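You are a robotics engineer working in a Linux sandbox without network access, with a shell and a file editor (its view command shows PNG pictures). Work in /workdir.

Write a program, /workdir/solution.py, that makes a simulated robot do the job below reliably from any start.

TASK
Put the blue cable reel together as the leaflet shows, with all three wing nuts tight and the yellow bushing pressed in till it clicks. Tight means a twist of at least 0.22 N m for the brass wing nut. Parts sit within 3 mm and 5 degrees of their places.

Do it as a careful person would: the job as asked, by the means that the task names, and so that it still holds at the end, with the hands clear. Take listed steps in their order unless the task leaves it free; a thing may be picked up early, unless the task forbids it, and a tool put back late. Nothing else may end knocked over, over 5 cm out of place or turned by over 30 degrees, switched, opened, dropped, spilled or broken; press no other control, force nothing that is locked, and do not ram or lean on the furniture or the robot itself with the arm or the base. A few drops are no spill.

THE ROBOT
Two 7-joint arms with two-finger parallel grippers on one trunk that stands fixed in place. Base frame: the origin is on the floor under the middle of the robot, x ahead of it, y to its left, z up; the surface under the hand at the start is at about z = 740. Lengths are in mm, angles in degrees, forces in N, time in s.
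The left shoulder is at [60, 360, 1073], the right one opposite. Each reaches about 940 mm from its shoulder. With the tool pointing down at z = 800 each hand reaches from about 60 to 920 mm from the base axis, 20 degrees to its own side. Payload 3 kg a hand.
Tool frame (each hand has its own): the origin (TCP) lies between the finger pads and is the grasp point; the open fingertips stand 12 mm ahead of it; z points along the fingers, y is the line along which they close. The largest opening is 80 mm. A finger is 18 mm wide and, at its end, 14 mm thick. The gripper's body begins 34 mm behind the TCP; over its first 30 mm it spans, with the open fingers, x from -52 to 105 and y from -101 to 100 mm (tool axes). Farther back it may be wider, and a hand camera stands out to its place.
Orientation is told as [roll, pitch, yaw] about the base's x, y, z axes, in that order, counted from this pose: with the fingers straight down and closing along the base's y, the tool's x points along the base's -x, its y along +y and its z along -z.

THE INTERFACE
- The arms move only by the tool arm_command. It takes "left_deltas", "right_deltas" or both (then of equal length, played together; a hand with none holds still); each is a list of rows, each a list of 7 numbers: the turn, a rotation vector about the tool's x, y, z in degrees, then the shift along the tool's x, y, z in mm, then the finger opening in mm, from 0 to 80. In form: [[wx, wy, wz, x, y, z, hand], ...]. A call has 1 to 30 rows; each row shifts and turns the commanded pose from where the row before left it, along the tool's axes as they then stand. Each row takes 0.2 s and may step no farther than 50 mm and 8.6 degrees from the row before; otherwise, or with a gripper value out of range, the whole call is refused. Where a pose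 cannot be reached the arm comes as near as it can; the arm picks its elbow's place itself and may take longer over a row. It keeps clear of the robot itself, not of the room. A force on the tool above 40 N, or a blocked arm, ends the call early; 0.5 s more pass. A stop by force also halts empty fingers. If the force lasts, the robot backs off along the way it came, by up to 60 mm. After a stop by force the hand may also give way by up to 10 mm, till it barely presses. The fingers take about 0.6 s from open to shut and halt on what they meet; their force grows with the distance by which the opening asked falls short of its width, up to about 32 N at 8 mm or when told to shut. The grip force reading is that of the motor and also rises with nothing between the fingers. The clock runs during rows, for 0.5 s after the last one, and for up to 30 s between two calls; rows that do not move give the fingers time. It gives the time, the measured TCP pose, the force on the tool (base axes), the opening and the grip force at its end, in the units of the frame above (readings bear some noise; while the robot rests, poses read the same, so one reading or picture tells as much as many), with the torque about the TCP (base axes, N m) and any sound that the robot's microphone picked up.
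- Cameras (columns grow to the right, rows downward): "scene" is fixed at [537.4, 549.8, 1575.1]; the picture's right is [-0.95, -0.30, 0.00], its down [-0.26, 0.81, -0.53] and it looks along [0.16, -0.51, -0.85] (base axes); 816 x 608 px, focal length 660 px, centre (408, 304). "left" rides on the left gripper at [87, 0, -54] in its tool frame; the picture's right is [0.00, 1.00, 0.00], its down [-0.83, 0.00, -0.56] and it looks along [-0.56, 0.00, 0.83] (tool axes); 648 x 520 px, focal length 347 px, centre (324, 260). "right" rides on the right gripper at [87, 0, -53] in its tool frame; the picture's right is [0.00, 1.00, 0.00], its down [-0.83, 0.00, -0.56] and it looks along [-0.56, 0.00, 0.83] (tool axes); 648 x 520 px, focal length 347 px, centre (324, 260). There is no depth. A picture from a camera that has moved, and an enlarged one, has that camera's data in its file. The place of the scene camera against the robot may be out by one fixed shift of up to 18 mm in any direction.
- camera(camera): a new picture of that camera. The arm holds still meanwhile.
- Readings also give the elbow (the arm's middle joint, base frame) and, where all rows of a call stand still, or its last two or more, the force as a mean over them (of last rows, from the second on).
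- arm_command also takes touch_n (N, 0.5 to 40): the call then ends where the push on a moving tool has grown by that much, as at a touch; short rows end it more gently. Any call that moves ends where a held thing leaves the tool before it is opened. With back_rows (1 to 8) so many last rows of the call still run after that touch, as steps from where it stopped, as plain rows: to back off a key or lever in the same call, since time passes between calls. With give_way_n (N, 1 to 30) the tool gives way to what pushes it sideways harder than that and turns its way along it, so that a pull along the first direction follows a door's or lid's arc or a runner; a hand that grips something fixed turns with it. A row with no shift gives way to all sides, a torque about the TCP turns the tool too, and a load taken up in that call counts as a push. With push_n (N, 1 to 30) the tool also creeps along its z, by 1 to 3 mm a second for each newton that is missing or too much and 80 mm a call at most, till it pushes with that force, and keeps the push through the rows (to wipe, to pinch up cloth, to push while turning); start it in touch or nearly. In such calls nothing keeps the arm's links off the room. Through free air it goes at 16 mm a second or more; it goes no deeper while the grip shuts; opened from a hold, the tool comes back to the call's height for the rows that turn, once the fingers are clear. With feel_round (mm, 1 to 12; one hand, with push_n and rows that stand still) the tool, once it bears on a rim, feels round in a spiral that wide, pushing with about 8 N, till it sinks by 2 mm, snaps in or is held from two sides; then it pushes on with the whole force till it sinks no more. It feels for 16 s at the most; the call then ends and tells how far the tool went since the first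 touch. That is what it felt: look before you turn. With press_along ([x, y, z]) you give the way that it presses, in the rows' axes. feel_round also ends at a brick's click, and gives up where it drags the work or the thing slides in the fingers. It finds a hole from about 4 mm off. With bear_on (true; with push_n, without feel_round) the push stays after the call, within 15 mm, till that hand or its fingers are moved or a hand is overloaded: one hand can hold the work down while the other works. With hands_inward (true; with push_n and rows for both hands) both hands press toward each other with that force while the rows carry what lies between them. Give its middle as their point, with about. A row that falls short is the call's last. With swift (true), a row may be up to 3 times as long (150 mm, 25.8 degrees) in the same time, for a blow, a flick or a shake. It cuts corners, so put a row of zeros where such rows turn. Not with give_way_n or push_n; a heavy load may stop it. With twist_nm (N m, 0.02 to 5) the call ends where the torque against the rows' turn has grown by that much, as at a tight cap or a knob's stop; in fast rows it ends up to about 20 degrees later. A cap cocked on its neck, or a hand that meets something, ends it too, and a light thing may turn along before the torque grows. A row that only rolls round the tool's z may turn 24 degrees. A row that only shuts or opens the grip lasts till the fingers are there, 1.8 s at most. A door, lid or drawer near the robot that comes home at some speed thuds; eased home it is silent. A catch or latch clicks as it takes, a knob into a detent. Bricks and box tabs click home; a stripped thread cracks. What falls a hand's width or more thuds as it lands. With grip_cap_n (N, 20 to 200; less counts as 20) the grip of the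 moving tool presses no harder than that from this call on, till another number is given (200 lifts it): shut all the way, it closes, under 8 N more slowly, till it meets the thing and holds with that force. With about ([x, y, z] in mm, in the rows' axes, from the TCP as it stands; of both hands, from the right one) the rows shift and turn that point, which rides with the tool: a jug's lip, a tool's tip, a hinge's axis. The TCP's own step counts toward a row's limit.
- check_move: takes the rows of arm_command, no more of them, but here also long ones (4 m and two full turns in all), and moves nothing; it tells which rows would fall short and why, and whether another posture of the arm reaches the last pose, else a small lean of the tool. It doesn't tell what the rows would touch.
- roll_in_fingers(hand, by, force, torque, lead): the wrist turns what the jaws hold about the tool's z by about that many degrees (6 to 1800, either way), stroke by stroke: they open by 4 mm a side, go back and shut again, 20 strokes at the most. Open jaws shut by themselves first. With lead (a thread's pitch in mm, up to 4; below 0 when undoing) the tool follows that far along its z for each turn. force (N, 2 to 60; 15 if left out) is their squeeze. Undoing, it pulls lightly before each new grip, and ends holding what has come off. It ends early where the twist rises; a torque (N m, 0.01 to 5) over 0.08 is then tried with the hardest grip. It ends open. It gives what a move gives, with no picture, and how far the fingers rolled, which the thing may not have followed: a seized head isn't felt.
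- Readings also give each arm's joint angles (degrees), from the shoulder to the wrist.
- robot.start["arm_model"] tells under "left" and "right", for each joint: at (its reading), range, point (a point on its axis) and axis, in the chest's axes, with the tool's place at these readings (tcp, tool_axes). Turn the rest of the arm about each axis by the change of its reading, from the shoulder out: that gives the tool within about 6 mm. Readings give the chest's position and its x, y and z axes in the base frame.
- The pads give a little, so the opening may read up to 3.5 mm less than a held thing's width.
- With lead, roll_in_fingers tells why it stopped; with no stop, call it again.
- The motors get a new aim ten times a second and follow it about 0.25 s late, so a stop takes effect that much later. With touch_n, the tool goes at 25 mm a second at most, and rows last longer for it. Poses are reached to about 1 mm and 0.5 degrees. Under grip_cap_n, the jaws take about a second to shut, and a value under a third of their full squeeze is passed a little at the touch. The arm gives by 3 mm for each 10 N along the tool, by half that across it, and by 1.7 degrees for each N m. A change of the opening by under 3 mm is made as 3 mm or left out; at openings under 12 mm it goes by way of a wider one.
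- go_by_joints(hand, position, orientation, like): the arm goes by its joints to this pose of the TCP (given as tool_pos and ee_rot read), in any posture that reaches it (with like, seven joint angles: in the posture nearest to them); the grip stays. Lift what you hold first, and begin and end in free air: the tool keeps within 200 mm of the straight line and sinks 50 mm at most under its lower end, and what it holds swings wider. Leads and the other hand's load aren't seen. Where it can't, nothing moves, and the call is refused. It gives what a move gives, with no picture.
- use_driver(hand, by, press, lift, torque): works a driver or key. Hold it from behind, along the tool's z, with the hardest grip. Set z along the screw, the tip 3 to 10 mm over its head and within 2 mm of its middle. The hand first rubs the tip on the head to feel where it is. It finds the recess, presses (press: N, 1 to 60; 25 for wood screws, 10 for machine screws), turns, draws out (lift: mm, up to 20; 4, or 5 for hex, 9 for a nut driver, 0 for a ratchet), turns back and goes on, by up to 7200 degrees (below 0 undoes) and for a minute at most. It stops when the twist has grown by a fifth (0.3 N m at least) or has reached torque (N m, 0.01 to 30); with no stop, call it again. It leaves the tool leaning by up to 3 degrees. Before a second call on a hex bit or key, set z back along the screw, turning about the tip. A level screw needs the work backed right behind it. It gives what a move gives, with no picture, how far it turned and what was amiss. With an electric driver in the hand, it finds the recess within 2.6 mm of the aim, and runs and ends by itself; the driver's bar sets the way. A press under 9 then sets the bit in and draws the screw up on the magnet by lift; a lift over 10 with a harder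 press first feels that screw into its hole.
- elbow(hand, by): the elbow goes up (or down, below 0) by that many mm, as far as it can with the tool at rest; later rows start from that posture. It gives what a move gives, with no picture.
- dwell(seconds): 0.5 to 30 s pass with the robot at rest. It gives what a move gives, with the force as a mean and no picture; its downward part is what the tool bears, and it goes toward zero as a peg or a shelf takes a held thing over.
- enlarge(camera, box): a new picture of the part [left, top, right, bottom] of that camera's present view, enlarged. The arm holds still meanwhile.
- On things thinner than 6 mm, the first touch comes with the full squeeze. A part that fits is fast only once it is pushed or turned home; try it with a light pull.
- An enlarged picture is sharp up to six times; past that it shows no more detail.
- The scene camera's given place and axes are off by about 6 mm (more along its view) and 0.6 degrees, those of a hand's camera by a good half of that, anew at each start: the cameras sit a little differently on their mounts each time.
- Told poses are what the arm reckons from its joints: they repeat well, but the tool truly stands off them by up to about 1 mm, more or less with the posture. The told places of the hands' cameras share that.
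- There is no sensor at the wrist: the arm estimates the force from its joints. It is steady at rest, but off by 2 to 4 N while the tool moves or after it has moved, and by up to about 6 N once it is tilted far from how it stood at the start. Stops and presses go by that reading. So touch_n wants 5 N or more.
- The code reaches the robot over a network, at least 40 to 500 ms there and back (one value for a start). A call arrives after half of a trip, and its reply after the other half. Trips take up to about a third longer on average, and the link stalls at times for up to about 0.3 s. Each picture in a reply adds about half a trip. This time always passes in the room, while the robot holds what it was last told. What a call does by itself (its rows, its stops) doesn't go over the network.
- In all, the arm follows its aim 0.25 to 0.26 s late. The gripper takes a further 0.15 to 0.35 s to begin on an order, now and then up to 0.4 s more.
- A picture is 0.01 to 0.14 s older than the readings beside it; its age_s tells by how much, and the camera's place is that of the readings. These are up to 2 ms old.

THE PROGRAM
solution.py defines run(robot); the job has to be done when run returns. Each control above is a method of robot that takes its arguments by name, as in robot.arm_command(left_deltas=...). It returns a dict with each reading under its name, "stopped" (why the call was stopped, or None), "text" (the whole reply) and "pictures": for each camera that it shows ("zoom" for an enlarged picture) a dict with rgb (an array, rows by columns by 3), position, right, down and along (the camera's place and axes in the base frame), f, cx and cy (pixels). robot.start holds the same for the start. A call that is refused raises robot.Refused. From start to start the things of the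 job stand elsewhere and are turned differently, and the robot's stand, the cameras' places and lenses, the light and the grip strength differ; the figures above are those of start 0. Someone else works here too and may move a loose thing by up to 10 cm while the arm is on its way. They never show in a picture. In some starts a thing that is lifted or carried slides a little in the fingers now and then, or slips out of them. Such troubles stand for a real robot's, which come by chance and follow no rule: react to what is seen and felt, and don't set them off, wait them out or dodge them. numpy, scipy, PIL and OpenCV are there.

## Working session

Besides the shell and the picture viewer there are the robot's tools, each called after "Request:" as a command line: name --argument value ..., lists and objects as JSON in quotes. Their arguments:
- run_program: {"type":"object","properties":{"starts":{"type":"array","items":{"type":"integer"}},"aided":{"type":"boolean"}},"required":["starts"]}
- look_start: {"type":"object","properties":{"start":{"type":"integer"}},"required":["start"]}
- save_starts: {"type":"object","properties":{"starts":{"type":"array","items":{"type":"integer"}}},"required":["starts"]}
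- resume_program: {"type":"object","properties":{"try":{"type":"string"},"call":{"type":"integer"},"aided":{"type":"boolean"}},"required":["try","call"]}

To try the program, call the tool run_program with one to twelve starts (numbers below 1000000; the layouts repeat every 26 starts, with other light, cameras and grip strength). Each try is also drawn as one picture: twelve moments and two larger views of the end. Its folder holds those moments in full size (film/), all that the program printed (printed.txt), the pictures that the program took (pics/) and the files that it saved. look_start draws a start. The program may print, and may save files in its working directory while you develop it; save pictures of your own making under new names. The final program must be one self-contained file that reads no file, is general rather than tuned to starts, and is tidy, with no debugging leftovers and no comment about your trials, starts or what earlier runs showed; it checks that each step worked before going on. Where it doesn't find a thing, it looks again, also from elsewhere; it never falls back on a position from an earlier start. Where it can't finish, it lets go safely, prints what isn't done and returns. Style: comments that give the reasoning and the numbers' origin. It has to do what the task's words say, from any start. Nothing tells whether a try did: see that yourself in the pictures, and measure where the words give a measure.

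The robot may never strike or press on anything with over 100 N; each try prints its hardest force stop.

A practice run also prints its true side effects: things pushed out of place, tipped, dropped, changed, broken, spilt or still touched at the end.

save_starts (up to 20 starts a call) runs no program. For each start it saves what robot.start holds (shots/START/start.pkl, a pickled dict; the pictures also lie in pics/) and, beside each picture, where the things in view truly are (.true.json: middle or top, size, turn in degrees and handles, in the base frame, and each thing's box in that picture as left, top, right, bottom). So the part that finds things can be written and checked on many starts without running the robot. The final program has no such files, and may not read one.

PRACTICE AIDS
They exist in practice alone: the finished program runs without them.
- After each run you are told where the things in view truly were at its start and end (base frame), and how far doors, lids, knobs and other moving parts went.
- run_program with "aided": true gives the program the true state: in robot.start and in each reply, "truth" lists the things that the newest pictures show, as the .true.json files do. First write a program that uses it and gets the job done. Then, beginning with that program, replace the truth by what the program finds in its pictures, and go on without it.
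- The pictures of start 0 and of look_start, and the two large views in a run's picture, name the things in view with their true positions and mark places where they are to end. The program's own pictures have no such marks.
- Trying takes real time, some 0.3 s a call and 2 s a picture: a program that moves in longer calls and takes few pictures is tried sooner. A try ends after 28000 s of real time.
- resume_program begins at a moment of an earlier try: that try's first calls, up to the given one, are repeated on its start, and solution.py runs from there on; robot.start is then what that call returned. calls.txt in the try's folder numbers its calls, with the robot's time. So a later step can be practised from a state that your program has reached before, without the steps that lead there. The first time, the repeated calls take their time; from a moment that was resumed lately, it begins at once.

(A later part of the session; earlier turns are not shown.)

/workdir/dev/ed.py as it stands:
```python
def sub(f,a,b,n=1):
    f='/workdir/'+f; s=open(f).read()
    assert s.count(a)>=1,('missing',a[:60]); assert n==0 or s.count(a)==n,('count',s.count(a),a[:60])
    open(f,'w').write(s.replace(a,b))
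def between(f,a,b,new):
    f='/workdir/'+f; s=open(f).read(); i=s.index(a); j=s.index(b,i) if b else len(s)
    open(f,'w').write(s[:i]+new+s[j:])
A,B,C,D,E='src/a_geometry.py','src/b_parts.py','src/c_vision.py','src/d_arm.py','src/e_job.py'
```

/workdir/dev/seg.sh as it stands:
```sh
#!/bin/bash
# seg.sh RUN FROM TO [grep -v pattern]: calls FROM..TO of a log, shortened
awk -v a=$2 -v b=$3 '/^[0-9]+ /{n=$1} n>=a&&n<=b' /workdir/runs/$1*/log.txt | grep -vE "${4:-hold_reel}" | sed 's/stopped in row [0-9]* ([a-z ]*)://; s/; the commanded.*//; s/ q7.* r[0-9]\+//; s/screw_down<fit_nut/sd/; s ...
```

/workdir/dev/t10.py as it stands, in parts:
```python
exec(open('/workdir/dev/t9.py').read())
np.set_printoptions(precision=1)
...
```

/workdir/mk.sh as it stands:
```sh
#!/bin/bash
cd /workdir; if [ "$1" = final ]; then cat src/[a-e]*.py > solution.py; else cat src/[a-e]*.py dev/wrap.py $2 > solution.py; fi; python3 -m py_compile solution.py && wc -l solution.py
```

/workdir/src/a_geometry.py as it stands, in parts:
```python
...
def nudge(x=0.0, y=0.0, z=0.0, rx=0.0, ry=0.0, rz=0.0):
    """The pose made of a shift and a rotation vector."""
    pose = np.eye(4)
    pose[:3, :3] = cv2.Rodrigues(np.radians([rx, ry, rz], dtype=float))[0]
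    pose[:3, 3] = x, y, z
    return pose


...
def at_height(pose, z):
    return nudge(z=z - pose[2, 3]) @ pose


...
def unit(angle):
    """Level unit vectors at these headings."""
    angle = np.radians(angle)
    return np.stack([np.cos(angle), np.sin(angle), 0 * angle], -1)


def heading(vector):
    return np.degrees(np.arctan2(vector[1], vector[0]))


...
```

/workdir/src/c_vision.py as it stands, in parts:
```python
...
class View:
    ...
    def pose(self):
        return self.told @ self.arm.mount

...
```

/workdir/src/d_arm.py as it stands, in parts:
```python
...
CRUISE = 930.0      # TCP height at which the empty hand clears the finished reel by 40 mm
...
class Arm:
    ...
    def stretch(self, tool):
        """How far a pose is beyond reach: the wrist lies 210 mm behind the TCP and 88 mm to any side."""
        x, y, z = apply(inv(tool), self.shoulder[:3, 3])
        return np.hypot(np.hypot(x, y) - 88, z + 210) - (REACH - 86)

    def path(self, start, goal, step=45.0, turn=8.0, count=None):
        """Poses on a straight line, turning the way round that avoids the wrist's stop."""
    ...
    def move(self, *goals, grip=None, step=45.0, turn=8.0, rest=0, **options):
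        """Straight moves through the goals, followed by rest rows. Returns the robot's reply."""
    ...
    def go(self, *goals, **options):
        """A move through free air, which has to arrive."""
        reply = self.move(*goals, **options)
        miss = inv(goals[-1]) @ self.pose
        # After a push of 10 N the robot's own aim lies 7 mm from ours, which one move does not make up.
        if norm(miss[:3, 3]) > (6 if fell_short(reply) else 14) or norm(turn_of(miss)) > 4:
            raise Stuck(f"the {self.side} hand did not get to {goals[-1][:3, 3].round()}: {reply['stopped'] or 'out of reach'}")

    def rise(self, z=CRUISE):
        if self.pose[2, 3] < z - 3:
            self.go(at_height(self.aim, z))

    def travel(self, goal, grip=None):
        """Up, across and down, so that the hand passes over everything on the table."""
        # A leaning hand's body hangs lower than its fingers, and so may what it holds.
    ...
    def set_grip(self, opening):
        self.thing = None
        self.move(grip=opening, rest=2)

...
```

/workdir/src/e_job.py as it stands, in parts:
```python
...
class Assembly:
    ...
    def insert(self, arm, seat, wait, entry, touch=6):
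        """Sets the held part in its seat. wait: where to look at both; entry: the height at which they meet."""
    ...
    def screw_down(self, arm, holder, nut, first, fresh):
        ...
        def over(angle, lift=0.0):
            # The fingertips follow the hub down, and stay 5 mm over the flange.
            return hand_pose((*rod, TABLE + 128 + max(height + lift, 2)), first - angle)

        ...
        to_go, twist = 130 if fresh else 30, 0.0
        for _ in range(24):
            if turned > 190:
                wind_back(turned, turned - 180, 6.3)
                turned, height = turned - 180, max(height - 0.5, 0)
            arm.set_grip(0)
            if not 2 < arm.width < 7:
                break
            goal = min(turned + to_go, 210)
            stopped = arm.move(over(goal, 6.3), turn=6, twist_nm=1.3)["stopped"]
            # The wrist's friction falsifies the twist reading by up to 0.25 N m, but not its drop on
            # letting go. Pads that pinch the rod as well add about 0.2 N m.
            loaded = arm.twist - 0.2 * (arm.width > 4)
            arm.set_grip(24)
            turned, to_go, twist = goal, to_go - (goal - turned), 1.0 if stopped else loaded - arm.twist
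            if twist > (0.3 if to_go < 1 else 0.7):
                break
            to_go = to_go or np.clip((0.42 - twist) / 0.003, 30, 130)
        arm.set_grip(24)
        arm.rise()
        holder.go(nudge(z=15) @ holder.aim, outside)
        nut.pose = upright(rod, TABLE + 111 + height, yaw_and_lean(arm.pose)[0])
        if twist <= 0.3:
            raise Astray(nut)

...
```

```bash
cd /workdir && ls runs | tail -8; W=210 FORCE=1 dev/seg.sh 041_start0 262 282 'xxxx'; echo; W=210 FORCE=1 dev/seg.sh 041_start0 318 345 'hold_reel'; 
```

```text
039_start6
039_start7
039_start8
039_start9
040_start5
040_start7
041_start0
041_start3
262 r sd [713.7 -56. 870.2] y114.7 l0.1 f [ 0.3 -0.3 -0.3] m0.02 w 18.2 g 0.8 
263 r sd [713.5 -55.7 870.3] y45.0 l0.1 f [ 0.9 0.6 -1.3] m0.10 w 18.2 g 1.0 
264 r sd [713. -56.6 869.8] y-24.7 l0.1 f [ 0.7 0.4 -2.9] m0.12 w 15.4 g 2.5 
265 r sd [713.4 -56.2 870. ] y-24.6 l0.1 f [1.1 0.8 0.4] m0.04 w 23.4 g 0.1 
 TRUE [ ([578.0, 243.0, 749.0], -91.0, 0), ([566.0, 371.0, 749.0], -105.0, 0), ([713.0, -57.0, 860.0], 8.0, 0)]
267 r sd [713.1 -55.6 874.6] y13.3 l0.2 f [ 0.7 -0.1 -0.4] m-0.02 w 23.4 g 0.1 
269 l hold_reel<screw_down [709.4 152.9 973.9] y-90.2 l37.7 f [ 2.8 -1. 0.2] m-0.10 w 0.0 g 24.8 
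270 l hold_reel<screw_down [710. 93.9 876.8] y-90.2 l38.1 f [ 1.2 -1.6 -0.9] m0.05 w 0.0 g 25.3 
271 l hold_reel<screw_down [710.2 93.8 865.2] y-90.1 l38.2 f [ 1.5 -1.4 0.7] m0.08 w 0.0 g 25.5 touch
272 l hold_reel<screw_down [710.2 93.6 865. ] y-90.2 l38.3 f [-1.5 -0.9 10.1] m0.06 w 0.0 g 25.2 
273 r sd [713. -56.1 875.2] y13.1 l0.2 f [ 0.9 -1. 0.5] m0.21 w 3.1 g 31.6 
274 r sd [712.9 -56. 875.3] y-24.7 l0.1 f [0.8 0.8 1.6] m0.25 w 2.8 g 31.4 
275 r sd [713.3 -55.9 874.7] y-25.2 l0.2 f [-0.8 0.1 -0.8] m0.08 w 23.8 g 0.0 
 TRUE [ ([578.0, 243.0, 749.0], -91.0, 0), ([566.0, 371.0, 749.0], -105.0, 0), ([713.0, -56.0, 860.0], -24.0, 0)]
277 r wind_back<screw_down [713. -55.4 874. ] y154.9 l0.1 f [0.9 1.8 1.3] m0.20 w 23.8 g 0.0 
278 r sd [713.9 -56. 875.1] y154.8 l0.1 f [ 0.1 -2.2 1.5] m0.05 w 3.1 g 31.7 
279 r sd [712.1 -56.7 874.9] y64.7 l0.5 f [-4.7 -5.7 5. ] m1.00 w 11.9 g 31.2 
280 r sd [712.4 -56.6 875. ] y64.7 l0.6 f [0.8 0.8 0.7] m-0.03 w 23.4 g 0.0 
 TRUE [ ([578.0, 243.0, 749.0], -91.0, 0), ([566.0, 371.0, 749.0], -105.0, 0), ([711.0, -55.0, 860.0], -87.0, 0)]
282 r sd [712.4 -56.6 875. ] y64.7 l0.6 f [0.9 0.8 0.6] m-0.04 w 23.4 g 0.1 
 TRUE [ ([578.0, 243.0, 749.0], -91.0, 0), ([566.0, 371.0, 749.0], -105.0, 0), ([711.0, -55.0, 860.0], -87.0, 0)]

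318 l wind_back<screw_down [662.2 24.5 871.5] y5.1 l0.3 f [ 0.5 -1.8 0.5] m0.01 w 17.8 g 0.0 
319 l sd [661.7 24.7 871.2] y155.0 l0.2 f [ 1. -1.4 0.6] m0.01 w 17.8 g 0.8 
320 l wind_back<screw_down [662.3 25.2 871. ] y5.2 l0.3 f [ 0.5 -1.6 0.6] m0.06 w 17.8 g 0.1 
321 l sd [662. 24.7 870.8] y154.9 l0.3 f [ 1.5 -1.7 -0.6] m0.01 w 17.8 g 0.2 
322 l wind_back<screw_down [662.1 24.5 870.9] y5.2 l0.1 f [ 0.6 -1. 0.4] m0.10 w 17.8 g 0.0 
323 l sd [662. 24.7 870.4] y154.6 l0.1 f [ 0.7 -1.6 -0.3] m-0.01 w 17.8 g 1.2 
324 l wind_back<screw_down [662.6 24.6 870.2] y5.2 l0.2 f [ 1. -2. -0.2] m-0.05 w 17.8 g 0.0 
325 l sd [661.9 24.7 869.8] y154.6 l0.2 f [ 1. -1.6 -0.4] m-0.09 w 17.8 g 1.0 
326 l wind_back<screw_down [662.1 24.4 870.5] y4.9 l0.2 f [ 0.8 -2.6 0.1] m-0.10 w 17.8 g 0.0 
327 l sd [662.3 24.6 870.1] y154.7 l0.2 f [-0.2 -1.2 -0.1] m-0.19 w 17.8 g 1.0 
328 l wind_back<screw_down [661.7 24.3 870.2] y5.1 l0.1 f [ 1.4 -2. -0.2] m-0.02 w 17.8 g 0.0 
329 l sd [661.9 24.9 869.7] y-65.4 l0.3 f [ 0.8 -1.4 -0.7] m-0.02 w 17.8 g 0.6 
330 l sd [661.9 24.7 869.7] y-135.2 l0.2 f [ 1.2 -0.8 -1. ] m-0.09 w 17.8 g 0.9 
331 l sd [661.7 24.8 869.8] y155.2 l0.3 f [-0.5 -1.2 0.2] m0.00 w 17.8 g 0.7 
332 l wind_back<screw_down [661.8 25.1 870.5] y5.1 l0.3 f [ 0.7 -1.9 1. ] m-0.03 w 17.8 g 0.1 
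333 l sd [661.8 24.9 870.1] y-65.1 l0.1 f [ 0.9 -1.4 -0.2] m-0.19 w 17.8 g 0.8 
334 l sd [661.8 24.7 870.1] y-135.0 l0.2 f [-0.1 -1.5 0. ] m0.01 w 17.8 g 1.6 
335 l sd [661.7 24.7 870.2] y155.2 l0.3 f [ 1.8 -1.3 0.5] m-0.02 w 18.5 g 1.9 
336 l sd [661.8 24.7 870.3] y155.4 l0.2 f [ 2.4 -2. 0.4] m-0.09 w 24.1 g 0.1 
 TRUE [ ([663.0, 25.0, 860.0], 14.0, 0), ([566.0, 371.0, 749.0], -105.0, 0), ([711.0, -55.0, 860.0], -87.0, 0)]
338 l sd [662.1 24.8 874.8] y-166.7 l0.1 f [ 1.9 -1.4 -0.3] m-0.13 w 24.1 g 0.1 
344 l sd [661.7 24.7 874.9] y-166.9 l0.1 f [ 1.8 -1.5 0.2] m-0.22 w 2.4 g 32.1 
345 l sd [661.7 24.9 875. ] y155.2 l0.2 f [ 3.9 -1.9 0.3] m0.12 w 2.4 g 32.0 
```

```bash
cd /workdir && for r in 037_start1 038_start2 040_start7 041_start0 041_start3; do echo "## $r"; grep -nE "screw_down|TRUE" runs/$r*/log.txt | awk '/ w [0-9]\.[0-9]| w 1[0-2]\.[0-9]/{print; getline; print; getline; if($0~/TRUE/)print}' | sed 's/^[0-9]*://; s/screw_down<fit_nut//; s/ f \[[^]]*\]//; s/ q7.* r[0-9]\+//; s/(.lange., \[[^]]*\], [-0-9.]*, [0-9]*),//; s/.g nut., //g; s/  */ /g' | cut -c1-170; done
```

```text
## 037_start1
279 l hold_reel<screw_down [702.3 184.7 974.7] y-90.1 l38.0 m-0.11 w 0.0 g 26.5 
280 l hold_reel<screw_down [701.4 125.7 876.2] y-90.0 l37.9 m0.01 w 0.0 g 25.9 
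282 l hold_reel<screw_down [701.5 125.4 866.4] y-90.0 l38.0 m0.03 w 0.0 g 26.3 
283 r [703.5 -25.9 874.7] y13.3 l0.3 m0.17 w 2.7 g 34.5 
288 r [703.8 -26. 875. ] y155.2 l0.4 m0.28 w 2.5 g 34.3 
289 r [703.1 -25.9 875.4] y63.7 l0.2 m0.52 w 3.1 g 34.1 
295 l [701.8 184.8 971. ] y-90.0 l37.9 m-0.05 w 0.0 g 26.4 
316 l [654.3 53.2 871.3] y-168.2 l0.1 m0.09 w 21.8 g 0.0 
348 r hold_reel<screw_down [ 755.3 -118.8 973.9] y109.9 l38.0 m0.10 w 0.0 g 26.2 
349 r hold_reel<screw_down [734.6 -62.2 877.1] y109.7 l38.0 m0.15 w 0.0 g 25.3 
351 r hold_reel<screw_down [734.8 -62.8 866.2] y109.8 l38.1 m0.15 w 0.0 g 26.1 
352 l [652.3 53.1 874.9] y-166.8 l0.1 m0.06 w 2.7 g 33.8 
357 l [653.4 53.5 874.8] y-24.8 l0.3 m0.13 w 2.5 g 34.1 
358 l [653.9 53.8 875. ] y-116.1 l0.1 m0.60 w 2.9 g 33.9 
364 r [ 754.7 -118.3 970.1] y110.0 l38.0 m0.15 w 0.0 g 26.4 
385 l [747.5 56.5 870.8] y-169.1 l0.4 m-0.03 w 21.8 g 0.0 
417 r hold_reel<screw_down [ 675.9 -124.7 976.1] y80.1 l38.1 m0.12 w 0.0 g 26.3 
418 r hold_reel<screw_down [687.4 -65.2 877.9] y80.1 l38.2 m0.13 w 0.0 g 25.7 
420 r hold_reel<screw_down [686.3 -65.8 866.2] y80.2 l38.2 m0.10 w 0.0 g 25.8 
421 l [747.1 56.8 875. ] y-167.0 l0.1 m-0.02 w 2.5 g 33.8 
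426 l [747.7 56.9 874.6] y-25.1 l0.1 m0.05 w 2.7 g 34.0 
427 l [747.4 56.8 874.6] y-116.2 l0.2 m0.38 w 2.7 g 33.8 
433 r [ 676. -124.3 969.8] y80.0 l38.1 m0.05 w 0.0 g 26.2 
433 r [ 676. -124.3 969.8] y80.0 l38.1 m0.05 w 0.0 g 26.2 
## 038_start2
285 l hold_reel<screw_down [707.8 161.5 975.3] y-90.3 l37.9 m-0.18 w 0.0 g 27.0 
286 l hold_reel<screw_down [706.3 101.6 877.6] y-90.2 l37.9 m-0.06 w 0.0 g 26.8 
288 l hold_reel<screw_down [706.6 101.9 865.9] y-90.2 l38.2 m0.10 w 0.0 g 28.0 
289 r [707.9 -50.2 874.8] y13.1 l0.2 m-0.12 w 2.7 g 35.2 
294 r [707.9 -49.9 875.1] y155.0 l0.1 m0.00 w 2.7 g 34.8 
295 r [707.9 -49.6 874.5] y63.7 l0.2 m0.52 w 3.4 g 35.3 
301 l [706.3 160.3 970.2] y-89.7 l37.7 m-0.08 w 0.0 g 27.1 
322 l [658.5 28.4 870.7] y-169.2 l0.9 m0.01 w 22.1 g 0.0 
354 r hold_reel<screw_down [ 762.5 -145.8 973.4] y109.6 l38.1 m-0.22 w 0.0 g 25.4 
355 r hold_reel<screw_down [740.6 -89.2 877.1] y109.9 l37.8 m-0.16 w 0.0 g 25.2 
357 r hold_reel<screw_down [740.4 -89.7 866.3] y109.9 l37.9 m-0.23 w 0.0 g 24.9 
358 l [658.8 28.6 874.3] y-167.0 l0.1 m-0.20 w 2.5 g 34.9 
363 l [658.9 28.7 874.3] y-25.0 l0.1 m0.06 w 2.5 g 35.5 
364 l [659.1 28.6 874.2] y-116.8 l0.1 m0.18 w 2.5 g 34.8 
370 r [ 762.1 -144.6 971.3] y109.9 l37.8 m-0.14 w 0.0 g 25.1 
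391 l [752.2 31.3 871.9] y-169.6 l0.5 m0.14 w 21.8 g 0.0 
423 r hold_reel<screw_down [ 681.8 -151. 974.6] y79.8 l38.0 m-0.19 w 0.0 g 25.3 
424 r hold_reel<screw_down [691.6 -92.5 877. ] y80.0 l38.0 m-0.19 w 0.0 g 24.6 
426 r hold_reel<screw_down [691.3 -92.5 866.2] y80.0 l38.0 m-0.08 w 0.0 g 24.8 
427 l [751.7 31.7 875. ] y-166.7 l0.1 m-0.03 w 2.5 g 34.9 
432 l [752.5 31.9 874.2] y-24.9 l0.2 m-0.13 w 2.5 g 35.4 
433 l [752.4 31.7 874.5] y-115.6 l0.2 m0.78 w 7.1 g 34.6 
439 r [ 681.6 -151.6 969.2] y80.1 l38.0 m-0.29 w 0.0 g 25.3 
439 r [ 681.6 -151.6 969.2] y80.1 l38.0 m-0.29 w 0.0 g 25.3 
## 040_start7
307 l hold_reel<screw_down [708. 147.6 974.7] y-90.0 l37.9 m0.26 w 0.0 g 30.6 
308 l hold_reel<screw_down [707.7 88. 876.9] y-90.0 l37.9 m0.33 w 0.0 g 30.1 
310 l hold_reel<screw_down [708. 87.8 866.5] y-90.0 l38.0 m0.28 w 0.0 g 30.3 
311 r [710.3 -62.8 875.3] y13.2 l0.1 m0.17 w 2.3 g 43.4 
316 r [710.3 -62.7 874.9] y155.3 l0.1 m0.32 w 2.3 g 42.8 
317 r [709.6 -61.8 875. ] y63.8 l0.3 m0.69 w 2.6 g 42.8 
323 l [705.9 148.1 967.7] y-89.9 l37.8 m0.28 w 0.0 g 30.2 
!! STUCK fit_nut the left hand did not get to [707. 148. 975.]: out of reach line ['fit_nut', 'screw_down', 'go']
349 l hold_reel<screw_down [709.6 146.8 974.5] y-89.9 l37.7 m0.05 w 0.0 g 29.7 
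350 l hold_reel<screw_down [709.3 87.5 876.5] y-89.9 l38.0 m0.09 w 0.0 g 30.1 
352 l hold_reel<screw_down [709.2 87.2 866.7] y-90.0 l38.2 m0.24 w 0.0 g 30.0 
353 r [709.2 -61.7 875.1] y65.6 l0.0 m0.01 w 2.3 g 42.8 
360 l [709.7 147.8 969. ] y-89.8 l37.6 m0.36 w 0.0 g 30.2 
!! STUCK fit_nut the left hand did not get to [709. 147. 975.]: out of reach line ['fit_nut', 'screw_down', 'go']
368 l hold_reel<screw_down [707.9 148.5 973.8] y-89.9 l38.0 m0.20 w 0.0 g 29.7 
369 l hold_reel<screw_down [707.2 89.4 876.8] y-89.9 l38.0 m0.11 w 0.0 g 30.2 
371 l hold_reel<screw_down [707.6 89.3 866.9] y-89.9 l38.1 m0.29 w 0.0 g 30.5 
372 r [708.7 -61. 874.9] y65.4 l0.2 m-0.07 w 2.3 g 43.0 
379 l [707.5 148.2 968.5] y-90.1 l37.8 m0.22 w 0.0 g 29.8 
!! STUCK fit_nut the left hand did not get to [708. 149. 975.]: out of reach line ['fit_nut', 'screw_down', 'go']
387 l hold_reel<screw_down [707.6 147.4 973.9] y-90.0 l38.0 m0.25 w 0.0 g 30.0 
388 l hold_reel<screw_down [707.7 88.9 877.2] y-89.9 l38.0 m0.33 w 0.0 g 30.4 
390 l hold_reel<screw_down [708.1 88.5 867. ] y-90.0 l38.1 m0.37 w 0.0 g 29.7 
391 r [708.9 -61.1 874.9] y65.3 l0.2 m-0.24 w 2.3 g 42.9 
398 l [707.3 148.7 969.6] y-90.0 l37.9 m0.18 w 0.0 g 30.3 
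420 l [663. 19.3 871.8] y-169.2 l0.2 m0.09 w 21.7 g 0.0 
451 r hold_reel<screw_down [ 736.2 -161.9 973.6] y99.8 l37.8 m0.06 w 0.0 g 33.6 
452 r hold_reel<screw_down [ 724.8 -103. 877.3] y99.9 l38.1 m0.35 w 0.0 g 33.2 
454 r hold_reel<screw_down [ 725.1 -103.6 865.7] y100.0 l38.1 m0.15 w 0.0 g 34.2 
455 l [662.8 19. 875. ] y-96.7 l0.1 m-0.02 w 2.3 g 42.9 
460 l [663. 19. 874.6] y-24.7 l0.1 m0.23 w 2.3 g 43.7 
461 l [663. 19. 874.6] y-46.7 l0.1 m0.37 w 2.5 g 43.1 
467 r [ 735.1 -161.6 970.8] y99.9 l38.1 m0.12 w 0.0 g 33.3 
488 l [755. 20.6 872.6] y-171.4 l0.8 m-0.07 w 21.7 g 0.2 
520 r hold_reel<screw_down [ 682.4 -160.8 973.7] y80.3 l38.0 m0.12 w 0.0 g 33.6 
521 r hold_reel<screw_down [ 692.4 -103.1 876.8] y80.1 l37.9 m0.03 w 0.0 g 33.6 
523 r hold_reel<screw_down [ 693.1 -102.4 865.8] y80.3 l38.0 m0.14 w 0.0 g 33.2 
524 l [755.6 20.1 874.4] y-167.0 l0.1 m-0.02 w 2.7 g 43.0 
529 l [756.1 20.5 874.6] y-25.1 l0.1 m0.12 w 2.6 g 43.3 
530 l [757.4 20.8 874.7] y-116.2 l0.1 m0.66 w 2.7 g 42.9 
536 r [ 682.6 -162.6 971.5] y79.6 l38.0 m-0.15 w 0.0 g 33.3 
536 r [ 682.6 -162.6 971.5] y79.6 l38.0 m-0.15 w 0.0 g 33.3 
## 041_start0
269 l hold_reel<screw_down [709.4 152.9 973.9] y-90.2 l37.7 m-0.10 w 0.0 g 24.8 
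270 l hold_reel<screw_down [710. 93.9 876.8] y-90.2 l38.1 m0.05 w 0.0 g 25.3 
272 l hold_reel<screw_down [710.2 93.6 865. ] y-90.2 l38.3 m0.06 w 0.0 g 25.2 
273 r [713. -56.1 875.2] y13.1 l0.2 m0.21 w 3.1 g 31.6 
278 r [713.9 -56. 875.1] y154.8 l0.1 m0.05 w 3.1 g 31.7 
279 r [712.1 -56.7 874.9] y64.7 l0.5 m1.00 w 11.9 g 31.2 
285 l [709.2 153.1 969.5] y-90.1 l37.7 m-0.01 w 0.0 g 25.1 
308 l [661.6 24.7 870.8] y-170.3 l0.2 m-0.10 w 21.7 g 0.1 
340 r hold_reel<screw_down [ 762.4 -146.9 975. ] y110.0 l38.0 m-0.15 w 0.0 g 25.2 
341 r hold_reel<screw_down [740.9 -90.8 877.4] y110.0 l38.0 m0.06 w 0.0 g 25.3 
343 r hold_reel<screw_down [742.7 -91. 866.7] y110.0 l38.1 m0.05 w 0.0 g 24.6 
344 l [661.7 24.7 874.9] y-166.9 l0.1 m-0.22 w 2.4 g 32.1 
349 l [661.8 24.7 874.6] y-25.0 l0.1 m0.06 w 2.4 g 32.3 
350 l [662.5 25.3 874.7] y-116.5 l0.2 m0.26 w 2.8 g 32.0 
353 l [661.9 24.5 874.6] y-116.6 l0.2 m0.21 w 2.4 g 32.1 
354 l [662.7 25.8 874.6] y-176.3 l0.1 m0.45 w 3.5 g 32.1 
360 r [ 761.9 -147.7 970.4] y109.9 l38.0 m-0.06 w 0.0 g 24.8 
381 l [756.5 27.1 870.6] y-169.6 l0.5 m0.07 w 21.7 g 0.0 
413 r hold_reel<screw_down [ 683.8 -154.2 975.3] y80.3 l38.2 m-0.01 w 0.0 g 25.0 
414 r hold_reel<screw_down [694. -96.4 876.6] y80.2 l38.2 m-0.04 w 0.0 g 24.8 
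416 r hold_reel<screw_down [694. -96.3 866.8] y80.1 l38.0 m0.10 w 0.0 g 24.7 
417 l [755.9 26.7 874.7] y-166.7 l0.2 m-0.12 w 2.4 g 32.0 
422 l [756.3 27.1 874.1] y-24.8 l0.1 m-0.15 w 2.4 g 32.2 
423 l [757. 27.4 874.2] y-115.6 l0.2 m0.57 w 5.9 g 31.8 
429 r [ 683.2 -154.6 970. ] y80.0 l37.9 m0.00 w 0.0 g 24.8 
429 r [ 683.2 -154.6 970. ] y80.0 l37.9 m0.00 w 0.0 g 24.8 
## 041_start3
269 l hold_reel<screw_down [706.6 156.8 973.6] y-90.2 l37.7 m0.26 w 0.0 g 26.0 
270 l hold_reel<screw_down [706.8 98.2 876.5] y-90.1 l37.6 m0.15 w 0.0 g 25.5 
272 l hold_reel<screw_down [706.8 97.8 866. ] y-90.3 l37.7 m0.27 w 0.0 g 25.5 
273 r [710. -53.2 875.6] y13.3 l0.2 m-0.08 w 2.4 g 35.2 
278 r [710.3 -53.5 874.4] y155.2 l0.4 m-0.02 w 2.4 g 35.2 
279 r [710.3 -53.4 874.4] y63.9 l0.3 m0.51 w 2.7 g 34.7 
285 l [706.8 156.5 969.6] y-89.8 l38.2 m0.15 w 0.0 g 25.1 
306 l [658.9 24.6 872.2] y-163.4 l0.4 m0.12 w 21.6 g 0.0 
338 r hold_reel<screw_down [ 763. -145.7 974.9] y110.0 l38.0 m-0.21 w 0.0 g 26.9 
339 r hold_reel<screw_down [742. -88.4 877. ] y109.9 l38.0 m-0.14 w 0.0 g 27.5 
341 r hold_reel<screw_down [742. -89.2 865.8] y109.9 l38.1 m-0.09 w 0.0 g 27.3 
342 l [658.4 24.5 874.8] y-166.8 l0.1 m0.07 w 2.4 g 35.1 
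347 l [658.1 24.7 875. ] y-24.8 l0.2 m0.13 w 2.4 g 34.9 
348 l [659.2 25.1 874.7] y-116.1 l0.3 m0.46 w 2.7 g 35.3 
354 r [ 763.9 -144.3 969.7] y110.2 l37.8 m-0.10 w 0.0 g 27.7 
375 l [753.5 31.3 870.3] y-169.7 l0.3 m0.10 w 21.9 g 0.0 
407 r hold_reel<screw_down [ 682.3 -151.8 973.4] y80.2 l37.8 m-0.15 w 0.0 g 27.1 
408 r hold_reel<screw_down [692.3 -94.1 875.9] y80.1 l37.8 m-0.10 w 0.0 g 27.1 
410 r hold_reel<screw_down [692.7 -94.4 865.8] y80.1 l37.9 m0.01 w 0.0 g 27.1 
411 l [753.4 31.3 875.1] y-166.8 l0.1 m0.06 w 2.4 g 34.2 
416 l [753.5 31.8 874. ] y-24.8 l0.2 m0.19 w 2.7 g 34.6 
417 l [755.1 31.6 874.3] y-115.9 l0.2 m0.56 w 4.5 g 32.1 
420 l [753.5 30.9 874.1] y-116.5 l0.3 m0.48 w 2.7 g 35.1 
421 l [753.4 31.1 874. ] y164.5 l0.0 m0.93 w 11.4 g 34.7 
427 r [ 682. -152.7 968.8] y79.8 l38.1 m-0.38 w 0.0 g 27.1 
427 r [ 682. -152.7 968.8] y79.8 l38.1 m-0.38 w 0.0 g 27.1 
```

```bash
cd /workdir && W=200 FORCE=1 dev/seg.sh 041_start3 30 90 'xxxx' | grep -v '^ *fit locate<see_reel' | head -90
```

```text
33 l grip<take [603. 232.1 929.2] y-59.9 l0.1 f [ 0.1 -0.7 -0.4] m0.16 w 56.1 g 0.0 
34 l grip<take [602.9 230.9 861.8] y-60.0 l0.0 f [0.1 0. 0.8] m0.14 w 56.1 g 0.1 
 fit locate<grip axle tube [35] 0.95 [601.2 230.6 740. ] y-0.0 t0.0 ERR [ 0.2 -0.4 0.5] y0.0 truetilt 0 
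36 l grip<take [601.3 230.4 850.3] y-60.0 l0.0 f [-0.5 -1. -0.2] m0.12 w 56.1 g 0.0 
37 l grip<take [601.6 230. 823.6] y-60.0 l0.0 f [ 0. -0.1 1.3] m0.09 w 56.1 g 0.1 
38 l grip<take [601.6 230. 823.5] y-60.0 l0.0 f [0.2 0. 1.4] m0.10 w 31.5 g 35.1 
39 l grip<take [601.2 230. 829.6] y-60.0 l0.0 f [-0.4 0.5 -0.7] m0.05 w 31.5 g 35.1 
40 l carry<bring [711.7 10.2 861.4] y-77.9 l0.1 f [-1.3 0.1 -0.7] m0.01 w 31.5 g 35.5 
41 l bring<insert [710.4 8. 862.2] y-78.0 l0.1 f [-1.2 0. -0.8] m0.06 w 31.5 g 35.0 
 fit locate_held<see_held axle tube [42] 0.98 [710.6 8.7 779. ] y-18.0 t0.3 ERR [ 0.4 -0.4 0.5] y0.0 truetilt 0 inhand [ 0.6 0.2 83.2] [-0.2 0. -0. ]
 fit see_reel<bring lower flange [42] 0.82 [710.3 9.4 740.6] y12.1 t0.0 ERR [ 0.3 -0.6 0.6] y0.1 truetilt 0 
43 l lower<insert [710.4 8. 862.1] y-78.0 l0.1 f [-1.2 0.1 -0.9] m0.05 w 31.5 g 34.7 
44 l lower<insert [710.4 8. 856.8] y-78.0 l0.1 f [-1. 0.1 -0.5] m0.11 w 31.5 g 35.0 
45 l lower<insert [710.4 8.1 840.5] y-78.0 l0.1 f [-1. 0.1 0.1] m0.03 w 31.5 g 35.0 touch
46 l let_go<fit_tube [710.4 8.1 840.5] y-78.0 l0.1 f [-1.1 0. 0.2] m0.02 w 43.5 g 0.1 
47 l let_go<fit_tube [710.4 8.1 862.4] y-78.0 l0.1 f [-0.1 0.7 -0.9] m0.07 w 43.5 g 0.0 
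48 l look_at_reel<check_reel [710.8 8. 930.1] y-78.0 l0.1 f [ 0. 0.7 -0.5] m-0.01 w 43.5 g 0.1 
49 l look_at_reel<check_reel [670.7 9.4 974.5] y0.2 l0.3 f [ 0.1 -0.3 -0.8] m-0.08 w 43.5 g 0.0 
 fit is_seated<check_reel axle tube [50] 0.89 [710.5 8.9 756.7] y-18.0 t0.2 ERR [ 0.6 -0.1 0.2] y0.0 truetilt 0 
== STATE 50 fit_tube
 HOLD left stave cost 0 w7 lean 0 -> 0 [764. 57.3 748. ] y42.0 t0.0
53 l grip<take [767.2 253.3 929.4] y-105.8 l0.2 f [-0.3 0.1 0.5] m0.01 w 30.3 g 0.0 
54 l grip<take [767.8 251.9 873.4] y-105.8 l0.1 f [0.4 0.8 1.2] m-0.04 w 30.3 g 0.1 
 fit locate<grip stave [55] 0.95 [766.2 251.4 748. ] y-16.1 t0.0 ERR [ 0.5 -0.5 0.5] y0.9 truetilt 0 
56 l grip<take [765.7 250.7 862.5] y-105.8 l0.1 f [0.6 0.6 1.2] m0.17 w 30.3 g 0.1 
57 l grip<take [765.7 251.5 839.8] y-105.8 l0.1 f [-2.1 0.1 0.7] m0.06 w 30.3 g 0.0 
58 l grip<take [765.7 251.7 839.9] y-106.1 l0.1 f [-1.9 0. 0.7] m0.23 w 7.5 g 35.7 
59 l grip<take [765.9 251.7 845.5] y-106.1 l0.1 f [-1.6 -0.6 -1. ] m0.11 w 7.5 g 35.3 
60 l carry<bring [778.6 70.8 863.9] y-48.3 l0.0 f [0.6 0.3 0.1] m0.14 w 6.9 g 35.4 
61 l bring<insert [778.5 70.9 857.1] y-47.8 l0.0 f [ 0.5 -0.1 0.2] m0.02 w 6.9 g 35.4 
 fit locate_held<see_held stave [62] 0.41 [778.8 70.7 765. ] y40.6 t0.2 ERR [ 1.7 -0.7 9.5] y1.6 truetilt 7 inhand [-0.3 0.1 92.1] [-0.1 -0.1 1.6]
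 fit locate_held<see_held stave [62] 0.58 [778.7 70.2 764.5] y40.0 t0.6 ERR [ 1.8 -0.8 9. ] y1.0 truetilt 7 inhand [-0.6 -0.4 92.6] [ 0.6 -0.1 0.6]
 fit locate_held<see_held stave [62] 0.66 [773.8 75.4 756. ] y39.5 t4.0 ERR [-0.8 1.7 0.4] y0.5 truetilt 7 inhand [ 6.5 -0.5 101.1] [0.5 0.1 2.7]
 fit locate_held<see_held stave [62] 0.63 [773.8 75.4 756.6] y39.5 t3.3 ERR [-1.2 2.1 1.1] y0.5 truetilt 7 inhand [ 6.6 -0.5 100.5] [ 0.5 -0.6 2.7]
 fit locate_held<see_held stave [62] 0.67 [773.9 75.5 755. ] y39.8 t5.3 ERR [ 0. 0.9 -0.6] y0.8 truetilt 7 inhand [ 6.5 -0.4 102.1] [0.6 1.3 2.4]
 fit locate_held<see_held stave [62] 0.42 [770.1 79.3 759.6] y41.8 t4.8 ERR [-3.9 5. 3.9] y2.8 truetilt 7 inhand [11.8 -0.5 97.5] [0.4 0.8 0.4]
 fit locate_held<see_held stave [62] 0.80 [776. 73.4 754.8] y40.3 t5.1 ERR [ 2.1 -1. -0.8] y1.3 truetilt 7 inhand [ 3.5 -0.2 102.3] [0.5 1.1 1.9]
 fit see_reel<bring lower flange [62] 0.98 [710.8 9.1 740.3] y11.9 t0.0 ERR [0.8 0.1 0.3] y-0.1 truetilt 0 
63 l lower<insert [759.7 61.1 865. ] y-46.0 l4.8 f [ 0.6 0.4 -2.1] m-0.03 w 6.9 g 34.5 
64 l lower<insert [759.5 60.9 861.7] y-46.1 l5.3 f [ 0.2 0.5 -1.5] m0.07 w 6.9 g 35.3 
65 l lower<insert [760. 60.5 858. ] y-46.1 l5.2 f [-0.5 0.8 -0.6] m0.13 w 6.9 g 34.9 touch
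66 l insert<fit_stave [760.1 60.6 867.6] y-46.1 l5.3 f [-0.6 0.5 -2.1] m0.01 w 6.9 g 34.6 
67 l bring<insert [773.8 73.5 867. ] y-46.1 l4.8 f [-0.9 0.4 -0.3] m0.08 w 6.9 g 34.8 
 fit locate_held<see_held stave [68] 0.57 [778.4 70.7 764.8] y40.9 t0.5 ERR [ 1.3 -2.3 -0.7] y-0.1 truetilt 3 inhand [ 3.3 0.5 102.3] [-0.3 -0.1 1.1]
 fit locate_held<see_held stave [68] 0.76 [776.3 74.2 765.9] y40.3 t2.1 ERR [-0.6 -0.1 0.3] y-0.7 truetilt 3 inhand [ 7.2 1.4 100.9] [-0.8 1.4 0.7]
 fit locate_held<see_held stave [68] 0.72 [781.1 69.5 763.2] y42.4 t1.1 ERR [ 3.4 -3.6 -2.4] y1.4 truetilt 3 inhand [ 0.8 1.6 104.1] [-1. 1.6 -0.3]
 fit locate_held<see_held stave [68] 0.70 [779.2 71.4 764.9] y41.6 t1.2 ERR [ 1.7 -2. -0.7] y0.6 truetilt 3 inhand [ 3.3 1.5 102.2] [-1. 2. 0.5]
 fit locate_held<see_held stave [68] 0.79 [781.8 67.5 762. ] y41.2 t1.2 ERR [ 4. -5.5 -3.5] y0.2 truetilt 3 inhand [ -1.1 0.7 105.4] [-0.9 1.3 0.9]
 fit locate_held<see_held stave [68] 0.56 [780.1 70.4 764. ] y41.9 t1.3 ERR [ 2.1 -2.2 -1.6] y0.9 truetilt 3 inhand [ 2.1 1.5 103.2] [-0.8 0.9 0.1]
 fit locate_held<see_held stave [68] 0.64 [782.9 66.3 759.1] y41.9 t0.9 ERR [ 6. -7.1 -6.5] y0.9 truetilt 3 inhand [ -2.4 0.6 108.5] [-0.6 2.4 0.1]
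 fit see_reel<bring lower flange [68] 0.87 [710.8 8.7 740.4] y12.0 t0.0 ERR [ 0.8 -0.3 0.4] y-0.0 truetilt 0 
69 l lower<insert [758.2 63.5 868.4] y-45.5 l4.6 f [ 0.6 1.1 -0.5] m-0.05 w 6.9 g 35.0 
70 l lower<insert [758.1 63.6 865.5] y-45.5 l4.6 f [0.8 0.8 0.1] m0.02 w 6.9 g 35.5 
71 l lower<insert [758.5 63.2 858. ] y-45.0 l4.1 f [-0.1 0.6 1. ] m0.10 w 6.9 g 34.6 touch
72 l insert<fit_stave [757.3 63.7 870. ] y-45.0 l4.2 f [-1.1 0.3 -1.4] m-0.06 w 6.9 g 35.1 
73 l bring<insert [772. 76.5 869.5] y-45.5 l4.2 f [ 0.3 -0.5 -0.2] m0.03 w 6.9 g 35.0 
 fit locate_held<see_held stave [74] 0.73 [778.3 70.4 764.5] y41.7 t0.3 ERR [ 4.2 -4.4 -3. ] y0.7 truetilt 2 inhand [ -1. 1.1 105.3] [-0.3 -0.1 -0. ]
 fit locate_held<see_held stave [74] 0.82 [774.9 75.7 765.7] y42.2 t2.4 ERR [ 1.9 -0.7 -1.9] y1.2 truetilt 2 inhand [ 5. 2.4 103.7] [-0.6 2.2 -0.5]
 fit locate_held<see_held stave [74] 0.78 [778. 71. 764.9] y41.7 t0.5 ERR [ 3.9 -3.9 -2.6] y0.7 truetilt 2 inhand [ -0.4 1.3 104.9] [-0.3 2. -0. ]
 fit locate_held<see_held stave [74] 0.68 [776.6 72.6 766. ] y41.4 t0.8 ERR [ 2.7 -2.7 -1.5] y0.4 truetilt 2 inhand [ 1.6 1.4 103.7] [-0.4 2.5 0.3]
 fit locate_held<see_held stave [74] 0.60 [780.6 67. 764.2] y41.5 t1.6 ERR [ 5.7 -6.7 -3.3] y0.5 truetilt 2 inhand [ -5.1 0.4 106. ] [-0.1 0.3 0.3]
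 fit locate_held<see_held stave [74] 0.66 [775.7 73.6 766.6] y41.2 t1.1 ERR [ 2. -1.9 -0.9] y0.2 truetilt 2 inhand [ 2.8 1.5 103. ] [-0.5 2.8 0.5]
 fit locate_held<see_held stave [74] 0.59 [782.9 65.6 761.9] y41.9 t1.2 ERR [ 8.1 -8.5 -5.7] y0.9 truetilt 2 inhand [ -7.5 1.1 108.5] [-0.2 0.7 -0.2]
 fit see_reel<bring lower flange [74] 0.92 [710.8 8.9 740.3] y12.0 t0.0 ERR [ 0.8 -0.1 0.3] y-0.0 truetilt 0 
75 l lower<insert [759.8 62.7 870.3] y-45.6 l6.6 f [ 0.4 0.2 -0.1] m-0.04 w 6.9 g 34.7 
76 l lower<insert [760.3 62.4 863.6] y-46.1 l6.6 f [ 0.1 -0.3 -0.2] m0.07 w 6.9 g 35.1 
77 l lower<insert [761. 62.1 849.6] y-45.8 l6.8 f [ 0.1 -0.3 0.3] m0.15 w 6.6 g 35.0 touch
79 l fit_stave<g [673.9 68.5 849.9] y29.0 l6.7 f [-0.9 0.5 -1.1] m-0.15 w 6.6 g 35.3 
80 l let_go<fit_stave [674. 68.5 849.9] y29.0 l6.7 f [-0.3 1.2 -1.2] m-0.02 w 18.6 g 0.1 
81 l let_go<fit_stave [673.1 69. 872.1] y29.0 l6.7 f [-0.8 -0.2 -2.3] m0.04 w 18.6 g 0.2 
82 l look_at_reel<check_reel [673.5 69.4 929.5] y29.0 l6.7 f [-0.4 0.6 -0.9] m0.06 w 18.6 g 0.0 
83 l look_at_reel<check_reel [671.5 7.3 975.7] y0.2 l0.1 f [ 0.9 -0.3 -0.3] m0.19 w 18.6 g 0.0 
 fit is_seated<check_reel axle tube [84] 0.91 [708.3 3.9 757. ] y51.5 t0.1 ERR [ 1.4 -0.1 0.5] y0.0 truetilt 0 
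 fit is_seated<check_reel stave [84] 0.96 [681.9 71.1 748. ] y112.8 t0.6 ERR [0. 0.1 0.5] y0.8 truetilt 0 
== STATE 84 fit_stave
 HOLD left stave cost 0 w7 lean 0 -> 0 [752.6 60.2 748. ] y51.5 t0.0
87 l grip<take [828.2 235.1 929.7] y-106.3 l0.3 f [-0.2 -0.4 -0.2] m0.04 w 30.6 g 0.0 
88 l grip<take [828.8 234.9 873.6] y-106.2 l0.2 f [-0.7 0.6 0.3] m0.16 w 30.6 g 0.0 
 fit locate<grip stave [89] 0.91 [826.3 233.4 748. ] y-16.1 t0.0 ERR [-0.4 0.5 0.5] y0.9 truetilt 0 
90 l grip<take [827. 233.9 862.5] y-106.2 l0.3 f [-0.8 0.6 0.4] m0.12 w 30.6 g 0.0 
```

```bash
cd /workdir && cat > /tmp/e.py <<'E'
import sys; sys.path.insert(0,'/workdir/dev')
from ed import *
sub(D,'''    def rise(self, z=CRUISE):
        if self.pose[2, 3] < z - 3:
            self.go(at_height(self.aim, z))
''','''    def rise(self, z=CRUISE):
        """Straight up, except that a stretched arm has to draw in a little on the way."""
        if self.pose[2, 3] < z - 3:
            goal = at_height(self.aim, z)
            self.go(nudge(*unit(heading((self.shoulder - goal)[:3, 3])) * max(self.stretch(goal), 0)) @ goal)
''')
sub(E,'''            goal = min(turned + to_go, 210)
            stopped = arm.move(over(goal, 6.3), turn=6, twist_nm=1.3)["stopped"]
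            # The wrist's friction falsifies the twist reading by up to 0.25 N m, but not its drop on
            # letting go. Pads that pinch the rod as well add about 0.2 N m.
            loaded = arm.twist - 0.2 * (arm.width > 4)
            arm.set_grip(24)
            turned, to_go, twist = goal, to_go - (goal - turned), 1.0 if stopped else loaded - arm.twist
            if twist > (0.3 if to_go < 1 else 0.7):
''','''            goal, shut = min(turned + to_go, 210), arm.width
            stopped = arm.move(over(goal, 6.3), turn=6, twist_nm=1.3)["stopped"]
            loaded, pried = arm.twist, arm.width > shut + 1.5
            arm.set_grip(24)
            # The wrist's friction falsifies the twist reading by up to 0.25 N m, but not its drop on
            # letting go. Pads that pinch the rod as well add about 0.2 N m. To pry the jaws apart takes
            # their 30 N across the 18 mm of a pad.
            twist = 1.0 if stopped else max(loaded - arm.twist - 0.2 * (shut > 4), 0.5 * pried)
            turned, to_go = goal, to_go - (goal - turned)
            if twist > (0.3 if to_go < 1 else 0.7):
''')
E
python3 /tmp/e.py && ./mk.sh && W=220 FORCE=1 dev/seg.sh 041_start0 186 193 xxx | grep -v fit\ 
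```

```text
1922 solution.py
186 l lower<insert [748.5 60.2 840.2] y-32.4 l0.4 f [ 0.4 -1.1 0.8] m-0.06 w 7.3 g 31.5 touch
188 l fit_stave<g [780.9 0.8 840.5] y-89.5 l0.8 f [0.2 0.5 3.1] m0.05 w 7.3 g 32.1 
189 l let_go<fit_stave [781. 0.8 839.4] y-89.5 l0.8 f [ 0.1 -1.5 0.9] m-0.08 w 19.6 g 0.1 
190 l let_go<fit_stave [781. 0. 861.2] y-89.5 l0.8 f [ 0.5 -2.3 -1.1] m-0.11 w 19.6 g 0.0 
191 l look_at_reel<check_reel [780.8 0.7 882.9] y-89.5 l0.8 f [ 1.1 -1.5 -0.6] m-0.03 w 19.6 g 0.1 left hand out of reach, approached as far as the arm can: row 1 (row 1: the arm is stretched; short by 12.0 mm and 0.0 de
!! STUCK fit_stave the left hand did not get to [781. 0. 930.]: out of reach line ['fit_stave', 'check_reel', 'look_at_reel', 'travel', 'rise', 'go']
== STATE 191 stuck
192 l free_hands<recover [778.9 1.9 931.1] y-89.5 l0.7 f [ 0.9 -1.7 -1.7] m-0.12 w 19.6 g 0.1 
193 l look_at_reel<recover [670.7 2.1 975.2] y0.0 l0.2 f [ 0.8 -1.7 0. ] m-0.10 w 19.6 g 0.1 
== STATE 194 recover
```

Request:
run_program --starts '[4,5]' --aided true

```text
start 4: the program ran to its end; ended at 904 s after 482 calls; force stops 0; side effects: none; picture: runs/042_start4/film.png
truly, at the start (base frame, mm): lower reel flange middle [724.0, 18.0, 801.0], turned -106.0 degrees; barrel stave middle [723.0, 373.0, 795.0], turned -88.0 degrees; barrel stave middle [786.0, 376.0, 795.0], turned -88.0 degrees; barrel stave middle [849.0, 378.0, 795.0], turned -88.0 degrees; barrel stave middle [728.0, 269.0, 795.0], turned -88.0 degrees; barrel stave middle [791.0, 272.0, 795.0], turned -88.0 degrees; barrel stave middle [854.0, 274.0, 795.0], turned -88.0 degrees; axle tube middle [596.0, 207.0, 785.0], turned -86.0 degrees; upper reel flange middle [783.0, -286.0, 755.0],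 turned -89.0 degrees; axle bushing middle [594.0, -177.0, 751.0], turned -65.0 degrees; brass wing nut middle [645.0, 218.0, 749.0], turned -120.0 degrees; brass wing nut middle [638.0, 282.0, 749.0], turned -72.0 degrees; brass wing nut middle [622.0, -308.0, 749.0], turned -111.0 degrees
truly, at the end (base frame, mm): lower reel flange middle [706.0, -13.0, 801.0], turned 151.0 degrees; barrel stave middle [671.0, 44.0, 795.0], turned 32.0 degrees; barrel stave middle [738.0, 46.0, 795.0], turned -28.0 degrees; barrel stave middle [742.0, -71.0, 795.0], turned -148.0 degrees; barrel stave middle [674.0, -72.0, 795.0], turned 152.0 degrees; barrel stave middle [639.0, -15.0, 795.0], turned 92.0 degrees; upper reel flange middle [708.0, -13.0, 851.0], turned -89.0 degrees; axle bushing middle [708.0, -13.0, 866.0], turned -62.0 degrees; brass wing nut middle [659.0, 13.0, 860.0], turned -116.0 degrees; brass wing nut middle [753.0, 15.0, 860.0], turned -171.0 degrees; brass wing nut middle [708.0, -67.0, 860.0], turned -159.0 degrees; stave comb middle [791.0, 324.0, 752.0], turned -87.0 degrees
DROP 50 carry<bring [712.4  13.5 861.8]
astray 50 fit_tube the axle tube goes astray
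The reel is together.

start 5: the program ran to its end; ended at 890 s after 453 calls; force stops 0; side effects: none; picture: runs/042_start5/film.png
truly, at the start (base frame, mm): lower reel flange middle [729.0, 15.0, 801.0], turned -104.0 degrees; barrel stave middle [788.0, 400.0, 795.0], turned -124.0 degrees; barrel stave middle [840.0, 365.0, 795.0], turned -124.0 degrees; barrel stave middle [893.0, 329.0, 795.0], turned -124.0 degrees; barrel stave middle [730.0, 314.0, 795.0], turned -124.0 degrees; barrel stave middle [782.0, 278.0, 795.0], turned -124.0 degrees; barrel stave middle [834.0, 243.0, 795.0], turned -124.0 degrees; axle tube middle [597.0, 211.0, 785.0], turned -109.0 degrees; upper reel flange middle [798.0, -290.0, 755.0], turned -91.0 degrees; axle bushing middle [608.0, -175.0, 751.0], turned -80.0 degrees; brass wing nut middle [576.0, 270.0, 749.0], turned -87.0 degrees; brass wing nut middle [570.0, 382.0, 749.0], turned -122.0 degrees; brass wing nut middle [573.0, -303.0, 749.0], turned -96.0 degrees
truly, at the end (base frame, mm): lower reel flange middle [712.0, 5.0, 801.0], turned 152.0 degrees; barrel stave middle [675.0, 61.0, 795.0], turned 33.0 degrees; barrel stave middle [644.0, 2.0, 795.0], turned 93.0 degrees; barrel stave middle [681.0, -55.0, 795.0], turned 153.0 degrees; barrel stave middle [748.0, -52.0, 795.0], turned -147.0 degrees; upper reel flange middle [712.0, 6.0, 851.0], turned -88.0 degrees; axle bushing middle [712.0, 6.0, 866.0], turned -78.0 degrees; brass wing nut middle [664.0, 30.0, 860.0], turned -111.0 degrees; brass wing nut middle [757.0, 34.0, 860.0], turned -115.0 degrees; brass wing nut middle [714.0, -49.0, 860.0], turned -93.0 degrees; stave comb middle [817.0, 318.0, 752.0], turned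 -125.0 degrees
The reel is together.
```

```bash
cd /workdir && dev/sum.sh 042
```

```text
#### /workdir/runs/042_start4/log.txt
!! ASTRAY fit_tube the axle tube goes astray [712.6  13.7 778.7] y-16.6 t0.3 line ['fit_tube', 'insert', 'bring', 'carry', 'go', 'move']
    FOUND axle tube [718.6  32.2 756.6] y44.4 t0.1 z2 1.00 xup 0.00 ERR [-0.4  0.2  0.1] y0.0 truetilt 0
479 r press<fit_bushing [708.1 -12.5 889.4] y62.4 l0.3 m-0.13 w 22.3 g 0.4 q7 -31 t898 r1483 heard: snap
l:ube:0:0 l:ube:0:0 l:ave:0:0 l:ave:0:0 l:ave:60:3 l:ave:0:0 l:ave:0:0 l:ave:0:0 r:nge:0:0 r:nut:0:0 l:nut:0:0 l:nut:0:0 r:ing:0:0 
40:calibrate_cameras 50:astray 61:recover 81:tube 103:stave 125:stave 147:stave 169:stave 191:stave 213:stave 236:upper_flange 308:nut 377:nut 450:nut 480:bushing 
twists 294:0.19/w2.3 299:0.29/w2.6 303:0.53/w2.6 367:0.12/w2.3 372:0.33/w2.6 436:-0.02/w2.3 441:0.25/w2.6 445:0.53/w2.6
min shares {'is_seated<check_reel stave': 0.79, 'see_reel<bring lower flange': 0.77, 'see_reel<bring upper flange': 0.63} lowers 12
#### /workdir/runs/042_start5/log.txt
450 r press<fit_bushing [713.7   6.  889.7] y61.9 l0.1 m0.07 w 21.8 g 0.1 q7 -27 t884 r1447 heard: snap
l:ube:0:0 l:ave:0:0 l:ave:0:0 l:ave:0:0 l:ave:198:10 l:ave:0:0 l:ave:0:0 r:nge:0:0 r:nut:0:0 l:nut:0:0 l:nut:0:0 r:ing:0:0 
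41:calibrate_cameras 61:tube 83:stave 105:stave 127:stave 149:stave 171:stave 193:stave 216:upper_flange 284:nut 353:nut 422:nut 451:bushing 
twists 274:0.00/w2.9 343:0.11/w2.6 348:0.55/w3.4 412:0.08/w2.6 417:0.31/w2.6
min shares {'is_seated<check_reel stave': 0.78, 'see_reel<bring lower flange': 0.77, 'see_reel<bring upper flange': 0.72} lowers 12
```

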